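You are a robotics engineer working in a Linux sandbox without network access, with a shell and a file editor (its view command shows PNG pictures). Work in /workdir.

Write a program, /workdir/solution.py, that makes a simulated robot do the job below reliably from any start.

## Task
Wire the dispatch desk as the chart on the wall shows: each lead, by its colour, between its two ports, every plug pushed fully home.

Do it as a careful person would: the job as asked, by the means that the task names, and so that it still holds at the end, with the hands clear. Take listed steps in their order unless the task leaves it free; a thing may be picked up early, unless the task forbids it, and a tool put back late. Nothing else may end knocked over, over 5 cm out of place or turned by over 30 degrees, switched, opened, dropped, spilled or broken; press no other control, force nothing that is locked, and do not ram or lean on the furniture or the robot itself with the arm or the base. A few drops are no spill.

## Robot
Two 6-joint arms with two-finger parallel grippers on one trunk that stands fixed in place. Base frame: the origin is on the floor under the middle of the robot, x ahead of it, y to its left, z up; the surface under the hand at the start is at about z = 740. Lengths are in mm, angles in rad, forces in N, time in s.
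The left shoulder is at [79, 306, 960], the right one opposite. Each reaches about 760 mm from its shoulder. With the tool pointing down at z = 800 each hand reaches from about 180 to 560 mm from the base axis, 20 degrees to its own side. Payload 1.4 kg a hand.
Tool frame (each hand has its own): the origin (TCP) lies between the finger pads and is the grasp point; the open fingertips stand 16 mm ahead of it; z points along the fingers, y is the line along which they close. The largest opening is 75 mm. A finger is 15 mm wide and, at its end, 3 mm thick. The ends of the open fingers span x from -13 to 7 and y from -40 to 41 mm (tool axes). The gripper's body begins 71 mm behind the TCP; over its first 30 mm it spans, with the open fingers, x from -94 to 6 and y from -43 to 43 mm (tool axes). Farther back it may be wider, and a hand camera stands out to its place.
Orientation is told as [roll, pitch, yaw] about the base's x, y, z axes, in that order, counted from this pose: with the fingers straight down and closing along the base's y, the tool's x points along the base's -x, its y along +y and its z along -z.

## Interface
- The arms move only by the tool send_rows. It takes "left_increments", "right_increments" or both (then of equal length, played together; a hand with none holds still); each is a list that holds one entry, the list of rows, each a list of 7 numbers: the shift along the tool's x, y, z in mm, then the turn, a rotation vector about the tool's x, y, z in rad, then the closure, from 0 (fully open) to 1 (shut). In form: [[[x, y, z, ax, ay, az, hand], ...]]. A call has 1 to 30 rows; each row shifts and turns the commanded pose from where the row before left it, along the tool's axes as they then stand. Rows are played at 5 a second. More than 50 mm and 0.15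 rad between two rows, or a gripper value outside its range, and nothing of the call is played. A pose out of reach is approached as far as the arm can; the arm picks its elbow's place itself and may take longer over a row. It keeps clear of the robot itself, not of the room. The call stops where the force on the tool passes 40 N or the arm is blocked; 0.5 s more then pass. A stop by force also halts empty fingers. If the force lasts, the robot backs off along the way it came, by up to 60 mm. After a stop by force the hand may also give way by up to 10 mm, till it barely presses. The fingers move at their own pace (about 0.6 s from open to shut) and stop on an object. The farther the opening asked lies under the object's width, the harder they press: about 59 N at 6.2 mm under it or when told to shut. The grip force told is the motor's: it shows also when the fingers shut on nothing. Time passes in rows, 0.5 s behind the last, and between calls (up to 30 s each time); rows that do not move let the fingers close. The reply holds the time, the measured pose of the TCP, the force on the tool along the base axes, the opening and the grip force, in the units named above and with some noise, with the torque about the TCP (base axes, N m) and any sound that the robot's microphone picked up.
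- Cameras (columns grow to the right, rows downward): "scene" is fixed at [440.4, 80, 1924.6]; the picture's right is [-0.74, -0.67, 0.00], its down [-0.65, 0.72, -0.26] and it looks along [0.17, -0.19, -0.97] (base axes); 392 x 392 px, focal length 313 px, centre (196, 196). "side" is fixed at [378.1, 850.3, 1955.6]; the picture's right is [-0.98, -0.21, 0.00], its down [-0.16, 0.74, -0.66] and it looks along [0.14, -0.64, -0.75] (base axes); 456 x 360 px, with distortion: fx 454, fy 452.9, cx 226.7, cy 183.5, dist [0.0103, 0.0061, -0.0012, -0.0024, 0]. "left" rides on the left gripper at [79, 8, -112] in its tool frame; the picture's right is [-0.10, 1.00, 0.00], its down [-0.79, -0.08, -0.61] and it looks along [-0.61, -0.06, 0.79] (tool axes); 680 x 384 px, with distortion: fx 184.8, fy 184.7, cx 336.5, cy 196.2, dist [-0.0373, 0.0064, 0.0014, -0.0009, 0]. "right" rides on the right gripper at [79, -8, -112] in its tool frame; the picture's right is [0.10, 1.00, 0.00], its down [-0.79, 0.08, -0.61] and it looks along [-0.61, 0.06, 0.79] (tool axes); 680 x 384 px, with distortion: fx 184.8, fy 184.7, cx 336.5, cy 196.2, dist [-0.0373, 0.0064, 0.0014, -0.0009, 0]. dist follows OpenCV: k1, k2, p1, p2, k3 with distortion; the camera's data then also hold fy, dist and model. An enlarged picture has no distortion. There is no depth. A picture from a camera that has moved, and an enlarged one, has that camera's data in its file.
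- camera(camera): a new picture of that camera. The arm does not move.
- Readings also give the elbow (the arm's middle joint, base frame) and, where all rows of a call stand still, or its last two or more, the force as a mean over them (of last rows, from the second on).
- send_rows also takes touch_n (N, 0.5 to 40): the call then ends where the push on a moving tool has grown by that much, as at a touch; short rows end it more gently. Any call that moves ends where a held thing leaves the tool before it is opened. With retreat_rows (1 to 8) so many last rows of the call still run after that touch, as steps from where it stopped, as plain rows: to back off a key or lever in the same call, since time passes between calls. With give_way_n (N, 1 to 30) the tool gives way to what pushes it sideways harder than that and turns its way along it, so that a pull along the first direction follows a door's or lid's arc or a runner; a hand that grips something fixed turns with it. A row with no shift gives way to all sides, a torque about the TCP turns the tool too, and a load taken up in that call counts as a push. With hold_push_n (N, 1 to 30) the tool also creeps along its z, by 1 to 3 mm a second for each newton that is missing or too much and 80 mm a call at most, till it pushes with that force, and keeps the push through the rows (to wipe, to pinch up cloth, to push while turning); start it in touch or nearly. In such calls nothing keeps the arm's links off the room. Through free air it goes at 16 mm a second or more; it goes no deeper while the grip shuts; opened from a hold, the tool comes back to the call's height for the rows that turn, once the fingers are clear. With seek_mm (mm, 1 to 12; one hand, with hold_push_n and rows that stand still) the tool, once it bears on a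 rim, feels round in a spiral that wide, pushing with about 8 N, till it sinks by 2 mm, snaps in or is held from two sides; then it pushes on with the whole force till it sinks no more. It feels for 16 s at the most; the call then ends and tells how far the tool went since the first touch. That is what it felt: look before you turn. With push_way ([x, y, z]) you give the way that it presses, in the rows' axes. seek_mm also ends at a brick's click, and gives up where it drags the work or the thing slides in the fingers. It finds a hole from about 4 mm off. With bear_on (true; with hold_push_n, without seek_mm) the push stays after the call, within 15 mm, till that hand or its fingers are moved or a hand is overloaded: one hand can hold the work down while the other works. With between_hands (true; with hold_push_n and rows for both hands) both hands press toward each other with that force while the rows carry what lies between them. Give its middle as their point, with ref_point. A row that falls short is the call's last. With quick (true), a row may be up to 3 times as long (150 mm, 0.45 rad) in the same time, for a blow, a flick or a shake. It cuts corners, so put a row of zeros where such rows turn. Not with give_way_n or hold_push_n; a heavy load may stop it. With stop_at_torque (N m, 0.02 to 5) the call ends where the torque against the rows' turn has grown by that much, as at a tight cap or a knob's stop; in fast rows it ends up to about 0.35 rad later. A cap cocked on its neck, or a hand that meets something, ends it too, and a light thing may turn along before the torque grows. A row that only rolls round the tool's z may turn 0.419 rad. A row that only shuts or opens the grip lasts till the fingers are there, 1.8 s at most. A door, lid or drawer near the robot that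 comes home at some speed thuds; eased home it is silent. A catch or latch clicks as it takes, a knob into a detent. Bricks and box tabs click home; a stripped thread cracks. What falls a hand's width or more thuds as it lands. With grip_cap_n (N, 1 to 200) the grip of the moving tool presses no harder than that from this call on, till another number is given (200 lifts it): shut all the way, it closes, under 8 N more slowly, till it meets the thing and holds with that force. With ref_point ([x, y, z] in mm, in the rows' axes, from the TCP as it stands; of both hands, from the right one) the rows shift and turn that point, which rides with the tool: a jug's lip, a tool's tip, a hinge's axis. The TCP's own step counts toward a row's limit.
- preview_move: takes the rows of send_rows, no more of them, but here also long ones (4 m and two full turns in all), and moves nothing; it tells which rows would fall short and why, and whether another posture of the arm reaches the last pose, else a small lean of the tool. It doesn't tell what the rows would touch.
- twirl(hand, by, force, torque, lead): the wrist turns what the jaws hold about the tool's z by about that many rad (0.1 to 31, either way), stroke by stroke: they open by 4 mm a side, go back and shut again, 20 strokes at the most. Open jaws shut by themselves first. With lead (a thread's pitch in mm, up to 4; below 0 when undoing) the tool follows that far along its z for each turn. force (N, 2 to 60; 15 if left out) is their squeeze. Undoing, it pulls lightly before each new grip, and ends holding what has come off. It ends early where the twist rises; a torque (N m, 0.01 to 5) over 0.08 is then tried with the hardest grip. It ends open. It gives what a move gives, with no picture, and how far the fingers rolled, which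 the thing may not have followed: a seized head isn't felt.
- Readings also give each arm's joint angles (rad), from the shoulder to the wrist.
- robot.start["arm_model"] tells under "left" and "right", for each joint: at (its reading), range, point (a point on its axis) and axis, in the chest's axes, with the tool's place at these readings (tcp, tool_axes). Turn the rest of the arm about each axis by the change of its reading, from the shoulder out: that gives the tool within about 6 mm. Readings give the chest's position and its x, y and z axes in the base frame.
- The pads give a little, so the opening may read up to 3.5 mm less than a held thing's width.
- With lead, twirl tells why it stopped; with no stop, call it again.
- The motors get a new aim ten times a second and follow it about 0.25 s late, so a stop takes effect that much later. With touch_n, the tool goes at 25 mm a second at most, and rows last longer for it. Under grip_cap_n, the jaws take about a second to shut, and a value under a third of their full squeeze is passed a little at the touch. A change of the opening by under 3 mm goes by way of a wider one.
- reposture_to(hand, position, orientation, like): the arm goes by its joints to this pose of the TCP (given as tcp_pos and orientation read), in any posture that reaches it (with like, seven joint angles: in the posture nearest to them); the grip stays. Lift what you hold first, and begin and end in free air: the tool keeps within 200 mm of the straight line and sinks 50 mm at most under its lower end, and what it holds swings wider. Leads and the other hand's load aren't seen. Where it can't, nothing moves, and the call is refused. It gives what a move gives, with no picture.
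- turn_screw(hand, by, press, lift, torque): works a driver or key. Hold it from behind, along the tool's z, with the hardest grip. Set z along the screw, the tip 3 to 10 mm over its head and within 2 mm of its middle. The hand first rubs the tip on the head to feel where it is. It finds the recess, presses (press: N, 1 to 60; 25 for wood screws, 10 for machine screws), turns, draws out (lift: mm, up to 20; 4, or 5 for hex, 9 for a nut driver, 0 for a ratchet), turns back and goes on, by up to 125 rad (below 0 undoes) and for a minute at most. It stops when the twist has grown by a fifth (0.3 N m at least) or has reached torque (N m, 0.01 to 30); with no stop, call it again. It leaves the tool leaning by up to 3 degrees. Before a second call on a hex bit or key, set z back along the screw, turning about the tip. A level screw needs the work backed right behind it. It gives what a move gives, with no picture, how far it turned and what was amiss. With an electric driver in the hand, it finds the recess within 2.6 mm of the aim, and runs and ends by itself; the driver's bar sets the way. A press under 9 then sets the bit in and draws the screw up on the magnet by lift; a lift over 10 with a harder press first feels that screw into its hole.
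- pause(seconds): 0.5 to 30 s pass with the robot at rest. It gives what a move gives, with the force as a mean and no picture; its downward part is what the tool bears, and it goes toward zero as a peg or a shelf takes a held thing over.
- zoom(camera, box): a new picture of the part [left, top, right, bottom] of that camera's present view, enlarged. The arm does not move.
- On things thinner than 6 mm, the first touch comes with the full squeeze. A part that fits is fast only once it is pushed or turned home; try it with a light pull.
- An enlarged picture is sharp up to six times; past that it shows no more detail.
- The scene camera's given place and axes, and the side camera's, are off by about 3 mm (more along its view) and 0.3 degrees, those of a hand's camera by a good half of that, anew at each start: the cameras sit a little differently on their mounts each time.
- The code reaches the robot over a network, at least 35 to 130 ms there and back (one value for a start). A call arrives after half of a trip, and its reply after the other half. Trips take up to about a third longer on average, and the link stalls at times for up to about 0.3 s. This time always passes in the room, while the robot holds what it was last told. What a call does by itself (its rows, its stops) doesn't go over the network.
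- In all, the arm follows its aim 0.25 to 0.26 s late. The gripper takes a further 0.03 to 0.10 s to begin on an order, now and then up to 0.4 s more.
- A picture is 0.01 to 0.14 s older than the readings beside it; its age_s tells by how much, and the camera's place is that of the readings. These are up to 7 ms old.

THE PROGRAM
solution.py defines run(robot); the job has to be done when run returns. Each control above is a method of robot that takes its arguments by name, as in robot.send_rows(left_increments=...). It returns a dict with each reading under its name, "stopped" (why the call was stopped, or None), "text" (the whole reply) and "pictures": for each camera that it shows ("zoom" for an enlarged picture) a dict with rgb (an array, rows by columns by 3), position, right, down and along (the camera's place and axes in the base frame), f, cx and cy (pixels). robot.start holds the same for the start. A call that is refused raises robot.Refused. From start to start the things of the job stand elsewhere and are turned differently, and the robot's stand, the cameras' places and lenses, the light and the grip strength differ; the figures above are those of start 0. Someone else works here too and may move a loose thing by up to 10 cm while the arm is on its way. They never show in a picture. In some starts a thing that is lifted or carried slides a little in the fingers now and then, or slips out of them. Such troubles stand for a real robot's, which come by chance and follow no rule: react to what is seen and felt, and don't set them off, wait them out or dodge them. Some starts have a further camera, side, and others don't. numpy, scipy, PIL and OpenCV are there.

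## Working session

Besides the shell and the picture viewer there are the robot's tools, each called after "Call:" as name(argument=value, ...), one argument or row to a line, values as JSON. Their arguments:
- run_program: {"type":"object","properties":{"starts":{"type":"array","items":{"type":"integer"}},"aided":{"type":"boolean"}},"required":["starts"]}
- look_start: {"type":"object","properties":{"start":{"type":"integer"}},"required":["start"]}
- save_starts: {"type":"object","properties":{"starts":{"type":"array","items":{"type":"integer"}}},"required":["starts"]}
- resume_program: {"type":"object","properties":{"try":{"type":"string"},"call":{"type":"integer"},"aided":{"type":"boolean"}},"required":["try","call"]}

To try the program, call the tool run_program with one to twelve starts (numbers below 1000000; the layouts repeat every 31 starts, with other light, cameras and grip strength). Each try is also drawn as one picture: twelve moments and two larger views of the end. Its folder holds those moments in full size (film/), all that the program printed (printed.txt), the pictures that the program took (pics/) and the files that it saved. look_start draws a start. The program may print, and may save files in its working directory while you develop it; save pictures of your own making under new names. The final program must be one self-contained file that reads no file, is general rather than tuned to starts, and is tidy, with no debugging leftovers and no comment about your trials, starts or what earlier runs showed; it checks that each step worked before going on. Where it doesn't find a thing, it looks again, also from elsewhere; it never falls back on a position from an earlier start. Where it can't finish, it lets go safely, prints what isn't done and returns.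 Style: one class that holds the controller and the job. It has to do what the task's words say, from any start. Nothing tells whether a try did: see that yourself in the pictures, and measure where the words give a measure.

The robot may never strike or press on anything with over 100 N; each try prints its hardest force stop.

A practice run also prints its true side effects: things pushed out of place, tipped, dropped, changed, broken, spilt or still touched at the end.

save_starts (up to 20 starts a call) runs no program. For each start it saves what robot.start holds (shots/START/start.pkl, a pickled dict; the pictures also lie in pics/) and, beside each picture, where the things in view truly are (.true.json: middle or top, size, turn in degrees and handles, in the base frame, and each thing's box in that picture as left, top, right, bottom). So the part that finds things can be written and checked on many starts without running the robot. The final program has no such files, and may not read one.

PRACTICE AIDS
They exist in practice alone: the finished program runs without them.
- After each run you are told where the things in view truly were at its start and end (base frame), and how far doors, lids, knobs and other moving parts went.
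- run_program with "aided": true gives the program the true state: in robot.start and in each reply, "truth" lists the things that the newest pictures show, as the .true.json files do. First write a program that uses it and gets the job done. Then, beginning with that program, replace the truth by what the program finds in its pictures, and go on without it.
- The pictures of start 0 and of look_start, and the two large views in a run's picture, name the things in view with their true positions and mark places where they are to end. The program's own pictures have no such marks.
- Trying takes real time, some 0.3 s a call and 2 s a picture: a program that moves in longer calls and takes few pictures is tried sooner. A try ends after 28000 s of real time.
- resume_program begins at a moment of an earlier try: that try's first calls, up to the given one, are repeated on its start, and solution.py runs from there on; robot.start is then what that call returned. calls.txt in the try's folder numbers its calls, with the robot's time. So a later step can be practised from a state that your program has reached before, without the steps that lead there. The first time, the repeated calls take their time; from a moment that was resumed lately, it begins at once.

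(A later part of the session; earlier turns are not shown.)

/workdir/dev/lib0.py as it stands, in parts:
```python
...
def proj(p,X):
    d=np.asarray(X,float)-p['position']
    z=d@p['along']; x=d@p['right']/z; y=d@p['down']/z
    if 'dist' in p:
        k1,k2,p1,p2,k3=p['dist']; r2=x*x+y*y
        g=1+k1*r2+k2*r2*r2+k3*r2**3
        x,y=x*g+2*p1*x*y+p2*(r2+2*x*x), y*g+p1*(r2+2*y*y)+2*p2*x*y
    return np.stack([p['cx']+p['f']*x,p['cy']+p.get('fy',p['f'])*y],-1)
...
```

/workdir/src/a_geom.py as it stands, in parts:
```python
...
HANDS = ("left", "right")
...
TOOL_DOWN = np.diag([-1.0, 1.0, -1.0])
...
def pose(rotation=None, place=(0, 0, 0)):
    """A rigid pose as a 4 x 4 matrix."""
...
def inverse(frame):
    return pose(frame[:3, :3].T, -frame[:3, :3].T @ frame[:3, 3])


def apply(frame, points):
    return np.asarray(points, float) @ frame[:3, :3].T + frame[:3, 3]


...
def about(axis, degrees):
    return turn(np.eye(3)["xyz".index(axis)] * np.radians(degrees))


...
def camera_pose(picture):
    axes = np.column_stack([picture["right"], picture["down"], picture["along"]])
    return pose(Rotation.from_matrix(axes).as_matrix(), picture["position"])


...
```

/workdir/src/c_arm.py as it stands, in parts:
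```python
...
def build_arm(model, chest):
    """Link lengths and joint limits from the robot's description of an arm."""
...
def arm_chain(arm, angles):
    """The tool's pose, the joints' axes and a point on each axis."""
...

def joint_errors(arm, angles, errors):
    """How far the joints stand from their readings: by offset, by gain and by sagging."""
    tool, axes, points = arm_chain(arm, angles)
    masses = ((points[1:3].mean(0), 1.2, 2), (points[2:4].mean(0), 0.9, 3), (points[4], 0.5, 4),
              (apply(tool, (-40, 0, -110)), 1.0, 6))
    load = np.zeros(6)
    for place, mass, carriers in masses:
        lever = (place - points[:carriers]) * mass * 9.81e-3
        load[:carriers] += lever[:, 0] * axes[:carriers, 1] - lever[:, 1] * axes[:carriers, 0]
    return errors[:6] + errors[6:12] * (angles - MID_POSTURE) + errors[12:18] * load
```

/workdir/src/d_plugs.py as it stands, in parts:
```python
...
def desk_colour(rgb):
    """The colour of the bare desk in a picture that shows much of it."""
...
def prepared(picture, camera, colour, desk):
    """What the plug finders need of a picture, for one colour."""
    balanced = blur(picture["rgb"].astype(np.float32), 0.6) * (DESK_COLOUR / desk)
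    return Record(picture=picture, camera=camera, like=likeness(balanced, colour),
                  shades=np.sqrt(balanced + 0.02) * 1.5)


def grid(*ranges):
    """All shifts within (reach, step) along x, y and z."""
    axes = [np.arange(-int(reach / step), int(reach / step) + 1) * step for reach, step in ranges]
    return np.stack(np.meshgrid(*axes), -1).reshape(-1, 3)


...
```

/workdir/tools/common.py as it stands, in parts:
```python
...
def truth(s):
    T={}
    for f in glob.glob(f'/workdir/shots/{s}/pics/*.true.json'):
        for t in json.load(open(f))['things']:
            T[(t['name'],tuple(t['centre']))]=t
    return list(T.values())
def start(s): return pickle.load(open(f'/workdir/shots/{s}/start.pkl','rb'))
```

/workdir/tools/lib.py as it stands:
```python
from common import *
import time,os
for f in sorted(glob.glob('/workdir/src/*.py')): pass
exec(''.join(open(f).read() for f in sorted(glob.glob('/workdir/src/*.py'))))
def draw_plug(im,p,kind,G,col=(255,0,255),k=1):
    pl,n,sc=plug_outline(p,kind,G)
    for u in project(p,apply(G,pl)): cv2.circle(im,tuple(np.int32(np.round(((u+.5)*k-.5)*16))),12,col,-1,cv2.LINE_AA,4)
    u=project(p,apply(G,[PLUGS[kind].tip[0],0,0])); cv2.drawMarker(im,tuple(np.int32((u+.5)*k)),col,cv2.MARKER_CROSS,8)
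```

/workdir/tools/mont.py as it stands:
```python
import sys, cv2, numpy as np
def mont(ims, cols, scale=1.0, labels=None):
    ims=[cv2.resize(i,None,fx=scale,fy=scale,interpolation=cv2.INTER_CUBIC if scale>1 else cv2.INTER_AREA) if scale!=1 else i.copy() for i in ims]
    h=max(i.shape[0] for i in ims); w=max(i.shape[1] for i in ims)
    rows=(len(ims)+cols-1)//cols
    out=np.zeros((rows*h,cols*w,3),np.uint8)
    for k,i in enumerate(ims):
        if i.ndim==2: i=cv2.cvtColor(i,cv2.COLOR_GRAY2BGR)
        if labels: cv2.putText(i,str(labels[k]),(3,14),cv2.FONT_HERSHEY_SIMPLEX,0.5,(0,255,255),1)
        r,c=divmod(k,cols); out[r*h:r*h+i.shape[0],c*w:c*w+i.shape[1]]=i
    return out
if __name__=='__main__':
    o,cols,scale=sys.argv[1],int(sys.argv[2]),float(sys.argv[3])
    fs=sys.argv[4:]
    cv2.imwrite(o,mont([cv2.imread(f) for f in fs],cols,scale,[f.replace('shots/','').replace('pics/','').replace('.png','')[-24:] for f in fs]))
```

```bash
cd /workdir; cat > tools/t17.py <<'EOF'
from lib import *
import re,collections
L=sum((pickle.load(open(f,'rb')) for f in glob.glob('runs/010_*/log.pkl')),[])
c=collections.Counter(re.sub(r'[-\d.]+(, [-\d.]+)*','#',l[4]) for l in L)
for k,v in c.most_common(14): print(v,repr(k[:420]))
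EOF
python tools/t17.py
```

```text
475 'every row is in reach'
21 "left hand would fall short: row # (row #: the arm would meet the robot's body; short by # mm and # rad; no clear posture reaches the last pose from here; it does with the tool turned by [#] rad about the base axes)"
20 "right hand would fall short: row # (row #: the arm would meet the robot's body; short by # mm and # rad; no clear posture reaches the last pose from here; it does with the tool turned by [#] rad about the base axes)"
2 "left hand would fall short: row # (row #: the arm would meet the robot's body; short by # mm and # rad; no clear posture reaches the last pose from here)"
2 "right hand would fall short: row # (row #: the arm would meet the robot's body; short by # mm and # rad; no clear posture reaches the last pose from here)"
```

```bash
cd /workdir; cat > tools/t17.py <<'EOF'
from lib import *
import re
L=sum((pickle.load(open(f,'rb')) for f in glob.glob('runs/010_*/log.pkl')),[])
arms={n:build_arm(start(0)['arm_model'][n],np.array([0,0,960.])) for n in HANDS}
rows=[]
for n,T,a,k,t in L:
    P=arm_chain(arms[n],a)[2]; cam=apply(T,(85,0,-125)); m=re.search(r'short by ([\d.]+) mm and ([\d.]+)',t)
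    rows.append((min(P[3][0],P[4][0],cam[0]),m is not None,n,P[3].round(),P[4].round(),cam.round(),a.round(2),m.groups() if m else ''))
rows.sort(key=lambda r:r[0])
for i,r in enumerate(rows):
    if (r[1] and r[0]>125) or (not r[1] and r[0]<185): print(round(r[0]),*r[1:])
print(sum(r[1] for r in rows if r[0]<=125))
print(arms['left'].limits,arms['right'].limits)
EOF
python tools/t17.py
```

```text
62 False right [ 126. -114. 1076.] [ 134.  -93. 1006.] [ 62. -96. 891.] [ 1.23 -0.11  2.3   0.65  0.64  1.09] 
62 False right [ 133.  119. 1079.] [ 134.  125. 1006.] [ 62. 130. 891.] [1.4  0.69 1.23 1.13 0.69 1.42] 
79 False right [ 124. -396. 1067.] [ 147. -430. 1006.] [  79. -407.  891.] [-0.98 -0.49  2.58  0.46 -0.4  -0.53] 
85 False left [ 150.  110. 1080.] [ 149.  113. 1006.] [ 85.  79. 891.] [-1.13 -0.07  2.24  1.01 -0.7  -1.64] 
87 False right [ 144. -154. 1073.] [ 159. -127. 1006.] [  87. -132.  891.] [ 1.05 -0.22  2.41  0.52  0.56  0.84] 
93 False left [ 177.  349. 1093.] [ 196.  357. 1021.] [ 93. 388. 938.] [ 0.39 -0.49  2.47  0.89  0.22  0.66] 
104 False left [ 158.  188. 1080.] [ 155.  192. 1006.] [104. 140. 891.] [-0.85 -0.34  2.45  1.1  -0.7  -1.67] 
106 False left [ 163.  -90. 1071.] [ 172. -124. 1006.] [106. -94. 891.] [-1.31  0.62  1.37  0.66 -0.52 -0.75] 
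108 False right [ 155.  -74. 1067.] [ 171.  -36. 1006.] [108. -72. 891.] [1.17 0.1  2.14 0.32 0.4  0.53] 
122 False left [ 205.  340. 1041.] [229. 346. 971.] [122. 342. 888.] [ 0.27 -0.18  2.54  0.44  0.08  0.21] 
126 True left [ 199.   70. 1002.] [194.  78. 928.] [126.  -5. 845.] [-1.03  0.38  2.12  0.76 -0.33 -1.93] ('51.0', '0.157')
128 False right [ 193.   41. 1078.] [ 200.   57. 1006.] [128.  63. 891.] [1.2  0.48 1.57 0.86 0.66 1.2 ] 
129 True left [ 186.    0. 1022.] [199. -30. 956.] [129. -13. 841.] [-1.17  0.48  1.85  0.36 -0.54 -0.81] ('61.0', '0.105')
129 True right [ 185. -143.  985.] [ 195. -131.  913.] [ 129. -101.  798.] [0.9  0.28 2.42 0.24 0.67 1.26] ('67.0', '0.209')
131 False left [185. 444. 987.] [187. 446. 913.] [131. 491. 798.] [0.85 0.25 2.46 0.39 0.7  1.51] 
138 True left [ 187.   70. 1018.] [206.  35. 956.] [138.  60. 841.] [-1.07  0.31  2.13  0.14 -0.44 -0.59] ('53.0', '0.122')
138 False left [ 156.  315. 1073.] [ 186.  320. 1006.] [138. 374. 891.] [ 0.16 -0.62  2.61  0.73  0.57  0.86] 
138 True right [ 159. -330. 1013.] [ 204. -343.  956.] [ 138. -313.  841.] [-0.29 -0.26  2.76 -0.06  0.09  0.11] ('52.0', '0.122')
142 False right [ 224.  -41. 1095.] [ 222.  -45. 1021.] [142.  26. 938.] [1.01 0.25 1.82 1.13 0.34 1.74] 
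144 False right [ 194.   59. 1041.] [203.  82. 971.] [144.  -7. 888.] [1.21 0.61 1.53 0.66 0.08 0.22] 
146 True right [ 192. -189.  983.] [ 211. -174.  913.] [ 146. -142.  798.] [0.7  0.23 2.54 0.04 0.62 1.03] ('55.0', '0.175')
148 False right [ 180. -176. 1064.] [ 212. -143. 1006.] [ 148. -177.  891.] [ 0.8  -0.17  2.41  0.23  0.2   0.24] 
149 False left [ 216.  379. 1095.] [ 224.  383. 1021.] [149. 459. 938.] [ 0.47 -0.25  2.32  0.96  0.33  1.24] 
150 True right [ 222.   12. 1002.] [216.   3. 928.] [150.  86. 845.] [1.09 0.61 1.73 0.95 0.32 2.02] ('50.0', '0.157')
151 True right [ 180. -188. 1013.] [ 215. -156.  956.] [ 151. -190.  841.] [ 0.75  0.02  2.54 -0.1   0.16  0.2 ] ('35.0', '0.122')
153 True left [ 184.  417. 1013.] [218. 448. 956.] [153. 418. 841.] [ 0.75  0.04  2.51 -0.09  0.2   0.25] ('60.0', '0.122')
154 True left [ 175.  294. 1016.] [218. 292. 956.] [154. 258. 841.] [-0.05 -0.21  2.71  0.02 -0.33 -0.43] ('38.0', '0.122')
155 False right [ 191. -375. 1080.] [ 191. -375. 1006.] [ 155. -437.  891.] [-0.52 -0.33  2.44  1.03 -0.7  -1.57] 
157 False right [ 221.  158. 1076.] [ 229.  181. 1006.] [157. 174. 891.] [1.23 0.96 0.76 1.09 0.62 1.03] 
159 True left [159. 218. 971.] [193. 189. 913.] [161. 254. 798.] [-0.7   0.21  2.72 -0.44  0.26  0.33] ('36.0', '0.175')
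159 False left [ 171.   98. 1062.] [ 194.   56. 1006.] [159. 120. 891.] [-1.07  0.06  2.2   0.18  0.    0.  ] 
162 False left [ 192.  241. 1080.] [ 194.  240. 1006.] [162. 175. 891.] [-0.42 -0.36  2.46  1.01 -0.7  -1.52] 
162 True left [ 188.  277. 1013.] [235. 269. 956.] [162. 272. 841.] [-0.17 -0.11  2.67 -0.1  -0.09 -0.11] ('19.0', '0.052')
163 True right [ 165. -346. 1016.] [ 204. -363.  956.] [ 163. -304.  841.] [-0.41 -0.22  2.72  0.02  0.34  0.44] ('55.0', '0.192')
164 True left [ 189.  -60. 1013.] [ 205. -104.  956.] [164. -45. 841.] [-1.23  0.67  1.56  0.23 -0.17 -0.21] ('49.0', '0.122')
165 False left [ 222.    3. 1077.] [ 213.   20. 1006.] [165. -34. 891.] [-1.07  0.39  1.71  1.32 -0.65 -2.  ] 
165 False right [ 192. -254. 1074.] [ 220. -245. 1006.] [ 165. -199.  891.] [ 0.33 -0.37  2.49  0.6   0.58  0.9 ] 
165 False right [ 316. -380. 1071.] [ 299. -375.  999.] [ 165. -390.  993.] [-0.3   0.17  2.03  1.18  0.11 -0.41] 
165 False left [ 187.  268. 1076.] [ 209.  262. 1006.] [165. 205. 891.] [-0.25 -0.42  2.51  0.73 -0.63 -1.05] 
165 True right [ 169.   83. 1022.] [165.  71. 949.] [240. -42. 943.] [ 1.29  0.69  1.47  1.15  0.2  -0.85] ('38.0', '0.279')
166 True right [229.  -7. 986.] [234.   2. 913.] [166.  27. 798.] [1.05 0.61 1.81 0.57 0.68 1.34] ('30.0', '0.07')
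167 False right [280. 102. 997.] [280. 102. 923.] [167.  41. 882.] [ 1.07  0.95  1.1   1.09 -0.    0.57] 
168 False right [ 168.   92. 1090.] [ 168.   92. 1016.] [291.  52. 975.] [ 1.3   0.61  1.32  1.22 -0.   -1.52] 
168 True left [214. 169. 980.] [238. 148. 913.] [168. 129. 798.] [-0.71  0.32  2.42 -0.03 -0.56 -0.84] ('21.0', '0.052')
170 True left [ 185.  277. 1028.] [200. 274. 956.] [170. 208. 841.] [-0.18 -0.23  2.65  0.53 -0.67 -1.26] ('40.0', '0.192')
174 False left [322. 111. 978.] [309. 121. 906.] [174. 135. 900.] [-0.62  0.6   1.88  0.89  0.13 -0.5 ] 
175 False right [ 222. -431. 1079.] [ 231. -439. 1006.] [ 175. -485.  891.] [-0.68 -0.07  2.25  0.8  -0.68 -1.31] 
175 False right [ 279.  111. 1090.] [ 279.  111. 1016.] [175.  35. 975.] [ 1.08  0.84  0.9   1.39 -0.    0.45] 
175 False left [ 199.  330. 1062.] [ 246.  340. 1006.] [175. 324. 891.] [ 0.21 -0.31  2.51  0.24 -0.01 -0.01] 
177 False left [ 250.  314. 1042.] [272. 316. 971.] [177. 364. 888.] [ 0.07 -0.02  2.39  0.46  0.18  0.52] 
177 True left [ 177.    1. 1013.] [194. -43. 956.] [178.  28. 841.] [-1.2   0.49  1.88  0.08  0.1   0.12] ('8.0', '0.035')
177 False left [188. 189. 970.] [224. 158. 913.] [177. 214. 798.] [-0.71  0.3   2.55 -0.41  0.1   0.13] 
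178 False right [ 178. -194. 1017.] [ 209. -166.  956.] [ 193. -237.  841.] [ 0.73 -0.02  2.56  0.   -0.38 -0.49] 
179 False left [ 276.  290. 1040.] [276. 290. 966.] [179. 204. 925.] [-0.05  0.08  2.3   0.76 -0.   -0.77] 
179 False right [ 246.  176. 1028.] [251. 190. 956.] [179. 199. 841.] [1.2  1.16 0.57 1.22 0.67 1.25] 
180 False left [ 180.  -13. 1090.] [ 180.  -13. 1016.] [244.  99. 975.] [-1.21  0.35  1.7   1.09 -0.    0.89] 
180 False right [ 180.    3. 1063.] [ 197.   46. 1006.] [190. -26. 891.] [ 1.19  0.38  1.79  0.29 -0.18 -0.22] 
180 False left [262. -68. 978.] [253. -51. 906.] [180.  62. 900.] [-1.07  0.86  1.37  1.18  0.02 -0.06] 
181 False right [ 230. -336. 1040.] [ 230. -336.  966.] [ 181. -455.  925.] [-0.21 -0.07  2.46  0.76 -0.   -1.38] 
181 False right [ 234. -141.  997.] [ 234. -141.  923.] [181. -24. 882.] [ 0.74  0.31  2.27  0.56 -0.    1.89] 
184 False right [237. 125. 976.] [251. 160. 913.] [184. 133. 798.] [1.18 1.   1.09 0.51 0.47 0.66] 
185 False right [ 226. -294. 1094.] [ 240. -294. 1021.] [ 185. -385.  938.] [ 0.03 -0.29  2.36  0.88 -0.29 -0.96] 
185 False left [300. 300. 997.] [300. 300. 923.] [185. 242. 882.] [-0.    0.33  2.25  0.57 -0.   -0.47] 
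186 True right [ 193. -461. 1023.] [ 186. -454.  949.] [ 231. -326.  943.] [-0.88  0.13  2.35  0.8  -0.22  1.01] ('14.0', '0.105')
191 True left [ 191. -153.  980.] [ 191. -155.  906.] [ 324. -130.  900.] [-1.29  1.03  1.01  1.07 -0.26  1.67] ('15.0', '0.105')
198 True left [198. 298. 980.] [204. 297. 906.] [246. 169. 900.] [-0.02  0.16  2.68  0.22  0.25 -1.92] ('3.0', '0.017')
208 True left [ 208. -199.  997.] [ 208. -199.  923.] [236. -73. 882.] [-1.28  1.27  0.47  1.4  -0.    0.51] ('11.0', '0.052')
209 True right [209. -72. 997.] [209. -72. 923.] [ 258. -191.  882.] [ 0.99  0.41  2.11  0.62 -0.   -0.97] ('10.0', '0.07')
216 True right [ 216.  -28. 1045.] [216. -29. 971.] [311. -79. 888.] [ 1.05  0.38  1.87  0.9  -0.35 -1.61] ('17.0', '0.157')
247 True left [247.  93. 985.] [256.  82. 913.] [298. 142. 798.] [-0.84  0.47  2.08  0.4   0.68  1.27] ('3.0', '0.017')
252 True left [ 256.   68. 1002.] [252.  73. 928.] [350. 117. 845.] [-0.87  0.48  1.96  0.8   0.33  1.87] ('9.0', '0.087')
18
[[-3.019  2.583]
 [-1.536  2.059]
 [-0.205  2.814]
 [-1.295  1.776]
 [-1.536  1.536]
 [-2.06   2.059]] [[-2.583  3.019]
 [-1.536  2.06 ]
 [-0.206  2.813]
 [-1.296  1.776]
 [-1.536  1.536]
 [-2.059  2.06 ]]
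```

```bash
cd /workdir; cat > tools/t17.py <<'EOF'
from lib import *
import re
L=sum((pickle.load(open(f,'rb')) for f in glob.glob('runs/010_*/log.pkl')),[])
T=np.array([l[1] for l in L]); bad=np.array(['short' in l[4] for l in L]); side=np.array([1 if l[0]=='left' else -1 for l in L])
def box(xs,ys,zs): return np.array([[x,y,z] for x in np.linspace(*xs,3) for y in np.linspace(*ys,3) for z in np.linspace(*zs,3)])
def dist(p):
    X0,Z0,Y0,W,cx,cy,cz,rz,rx0,rx1=p
    pts=np.vstack([box((55,cx),(-cy,cy),(cz,-95)),box((rx0,rx1),(-W,W),(rz,-101)),box((-94,6),(-43,43),(-101,-71))])
    Q=np.einsum('nij,kj->nki',T[:,:3,:3],pts)+T[:,None,:3,3]
    d=np.stack([Q[...,0]-X0,Q[...,2]-Z0,np.abs(Q[...,1])-Y0],-1)
    return np.where(d.max(-1)<0,d.max(-1),np.linalg.norm(np.maximum(d,0),axis=-1)).min(1)
from scipy.optimize import minimize
p0=np.array([140,890,400,70,105,32,-145,-125,-80,-10.]); sd=np.array([30,30,60,30,10,10,15,15,20,20])
f=lambda p: np.logaddexp(0,np.where(bad,1,-1)*dist(p)/3).sum()+0.5*(((p-p0)/sd)**2).sum()
r=minimize(f,p0,method='Powell'); print(r.x,r.fun); d=dist(r.x); print(np.sort(d[bad])[::-1][:10],np.sort(d[~bad])[:10])
EOF
python tools/t17.py; python tools/mont.py view/sc.png 3 1.5 shots/0/pics/000_side.png shots/2/pics/000_side.png shots/7/pics/000_side.png $(ls runs/009_start5/film/* | sed -n '3p;6p;9p'); ls runs/009_start5/film
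```

```text
[ 162.338  867.715  424.479   47.34    78.518   13.842 -142.076 -116.749  -81.402  -11.683] 28.73688767513858
[14.873  4.625  4.589  4.589  4.589 -0.788 -3.273 -5.692 -6.313 -6.369] [-5.299 -5.299  0.636  1.257  3.48   4.589  4.589  4.589  4.589  4.589]
00_0s.png
01_17s.png
02_32s.png
03_53s.png
04_69s.png
05_84s.png
06_102s.png
07_117s.png
08_132s.png
09_158s.png
10_176s.png
11_190s.png
```

View /workdir/view/sc.png

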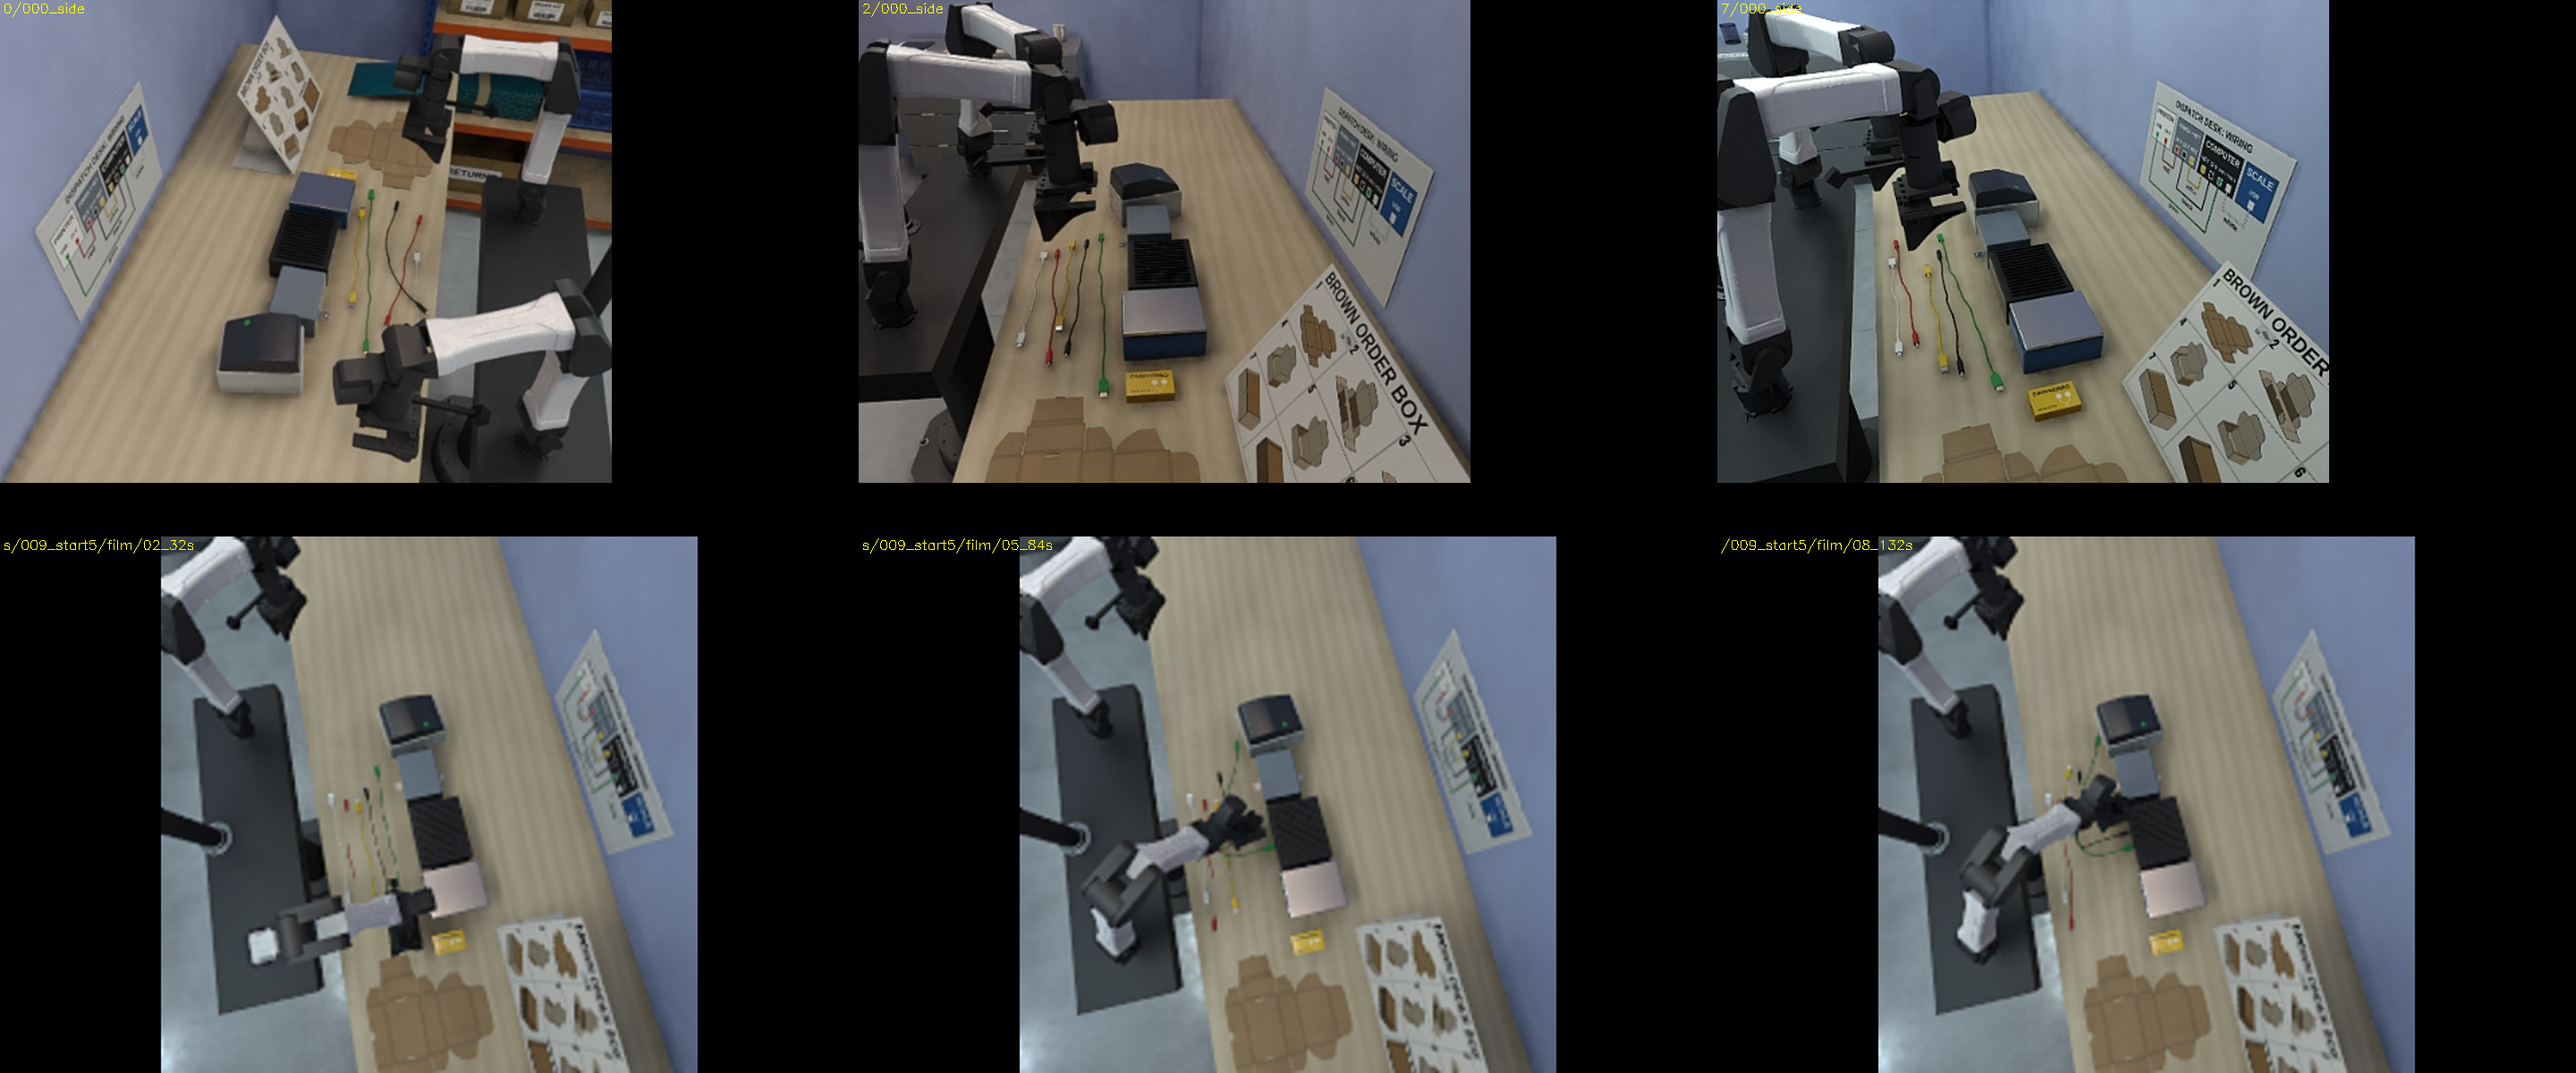

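```bash
cd /workdir
cat >> src/c_arm.py <<'EOF'


def joint_room(arm, angles):
    """How far (rad) a posture is from the nearest joint limit or a stretched elbow."""
    return min((angles - arm.limits[:, 0]).min(), (arm.limits[:, 1] - angles).min(), (angles[2] - 0.3) / 2)


def leaning(place, yaw, lean):
    """A pose of the tool with the fingers pointing down and `lean` degrees ahead."""
    return pose(about("z", yaw) @ about("y", -lean) @ TOOL_DOWN, place)


def corners(*ranges):
    return np.stack(np.meshgrid(*ranges), -1).reshape(-1, 3).astype(float)


FINGERTIP = np.array([[7.0, 0.0, 16.7], [-6.0, 0.0, 16.7]])
BEAM = (np.eye(4), (-200, -425, 0), (162, 425, 868))


@lru_cache(maxsize=None)
def hand_shape(opening):
    """Points on the fingers, the gripper's body, the wrist and the camera, in the tool's frame."""
    fingers = [corners((7, -6 - 0.9 * back), np.array([-1, 1]) * (opening / 2 + 3 + 0.28 * back), 16.7 - back)
               for back in (0, 12, 25, 45, 65, 87)]
    return np.vstack(fingers + [corners((-94, -44, 6), (-47, 0, 47), (-71, -117)),
                                corners((-80, -8), (-36, 36), (-160, -205)),
                                corners((35, 65, 88), (-20, 20), (-102, -138))])


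def clearance(points, boxes):
    """The least distance from any of the points to any box, given as (frame, low, high)."""
    least = np.inf
    for frame, low, high in boxes:
        local = apply(inverse(frame), points)
        beyond = np.maximum(low - local, local - high)
        least = min(least, (np.linalg.norm(np.maximum(beyond, 0), axis=1)
                            + np.minimum(beyond.max(1), 0)).min())
    return least
EOF
python - <<'EOF'
s=open('src/c_arm.py').read()
s=s.replace('''def joint_errors(arm, angles, errors):
    """How far the joints stand from their readings: by offset, by gain and by sagging."""''','''def joint_errors(arm, angles, errors, effort):
    """How far the joints stand from their readings: by offset, by gain, by weight and by effort."""''').replace("    load = np.zeros(6)\n","    load = -effort / 1000\n")
open('src/c_arm.py','w').write(s)
s=open('src/d_plugs.py').read()
s=s.replace('''    axes = [np.arange(-int(reach / step), int(reach / step) + 1) * step for reach, step in ranges]
    return np.stack(np.meshgrid(*axes), -1).reshape(-1, 3)
''','''    return corners(*[np.arange(-int(reach / step), int(reach / step) + 1) * step for reach, step in ranges])
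''')
open('src/d_plugs.py','w').write(s)
EOF
cat > tools/t18.py <<'EOF'
from lib import *
rows=[]
for s in range(1,7):
    st,out=pickle.load(open(f'runs/008_start{s}/log.pkl','rb')); T=[t for t in truth(s) if t['name'].endswith('plug') and t['name'][0] in 'wy']
    row=[]
    for t in sorted(T,key=lambda t:t['name']):
        c=t['name'].split()[0]
        p=min((o[2] for o in out[:3]),key=lambda p:np.abs(proj(p,t['centre'])-196).max())
        v=prepared(p,camera_pose(p),c,desk_colour(p['rgb'])); u=np.int32(proj(p,t['centre']))
        sl=np.s_[max(0,u[1]-35):u[1]+35,max(0,u[0]-35):u[0]+35]
        row+=[cv2.resize(p['rgb'][sl],(210,210),interpolation=cv2.INTER_NEAREST),cv2.resize(np.uint8(np.dstack([v.like[sl]]*3)*255),(210,210),interpolation=cv2.INTER_NEAREST)]
    rows.append(np.hstack(row))
cv2.imwrite('view/h.png',np.vstack(rows)[...,::-1])
EOF
python tools/t18.py
```

```text
(no output)
```

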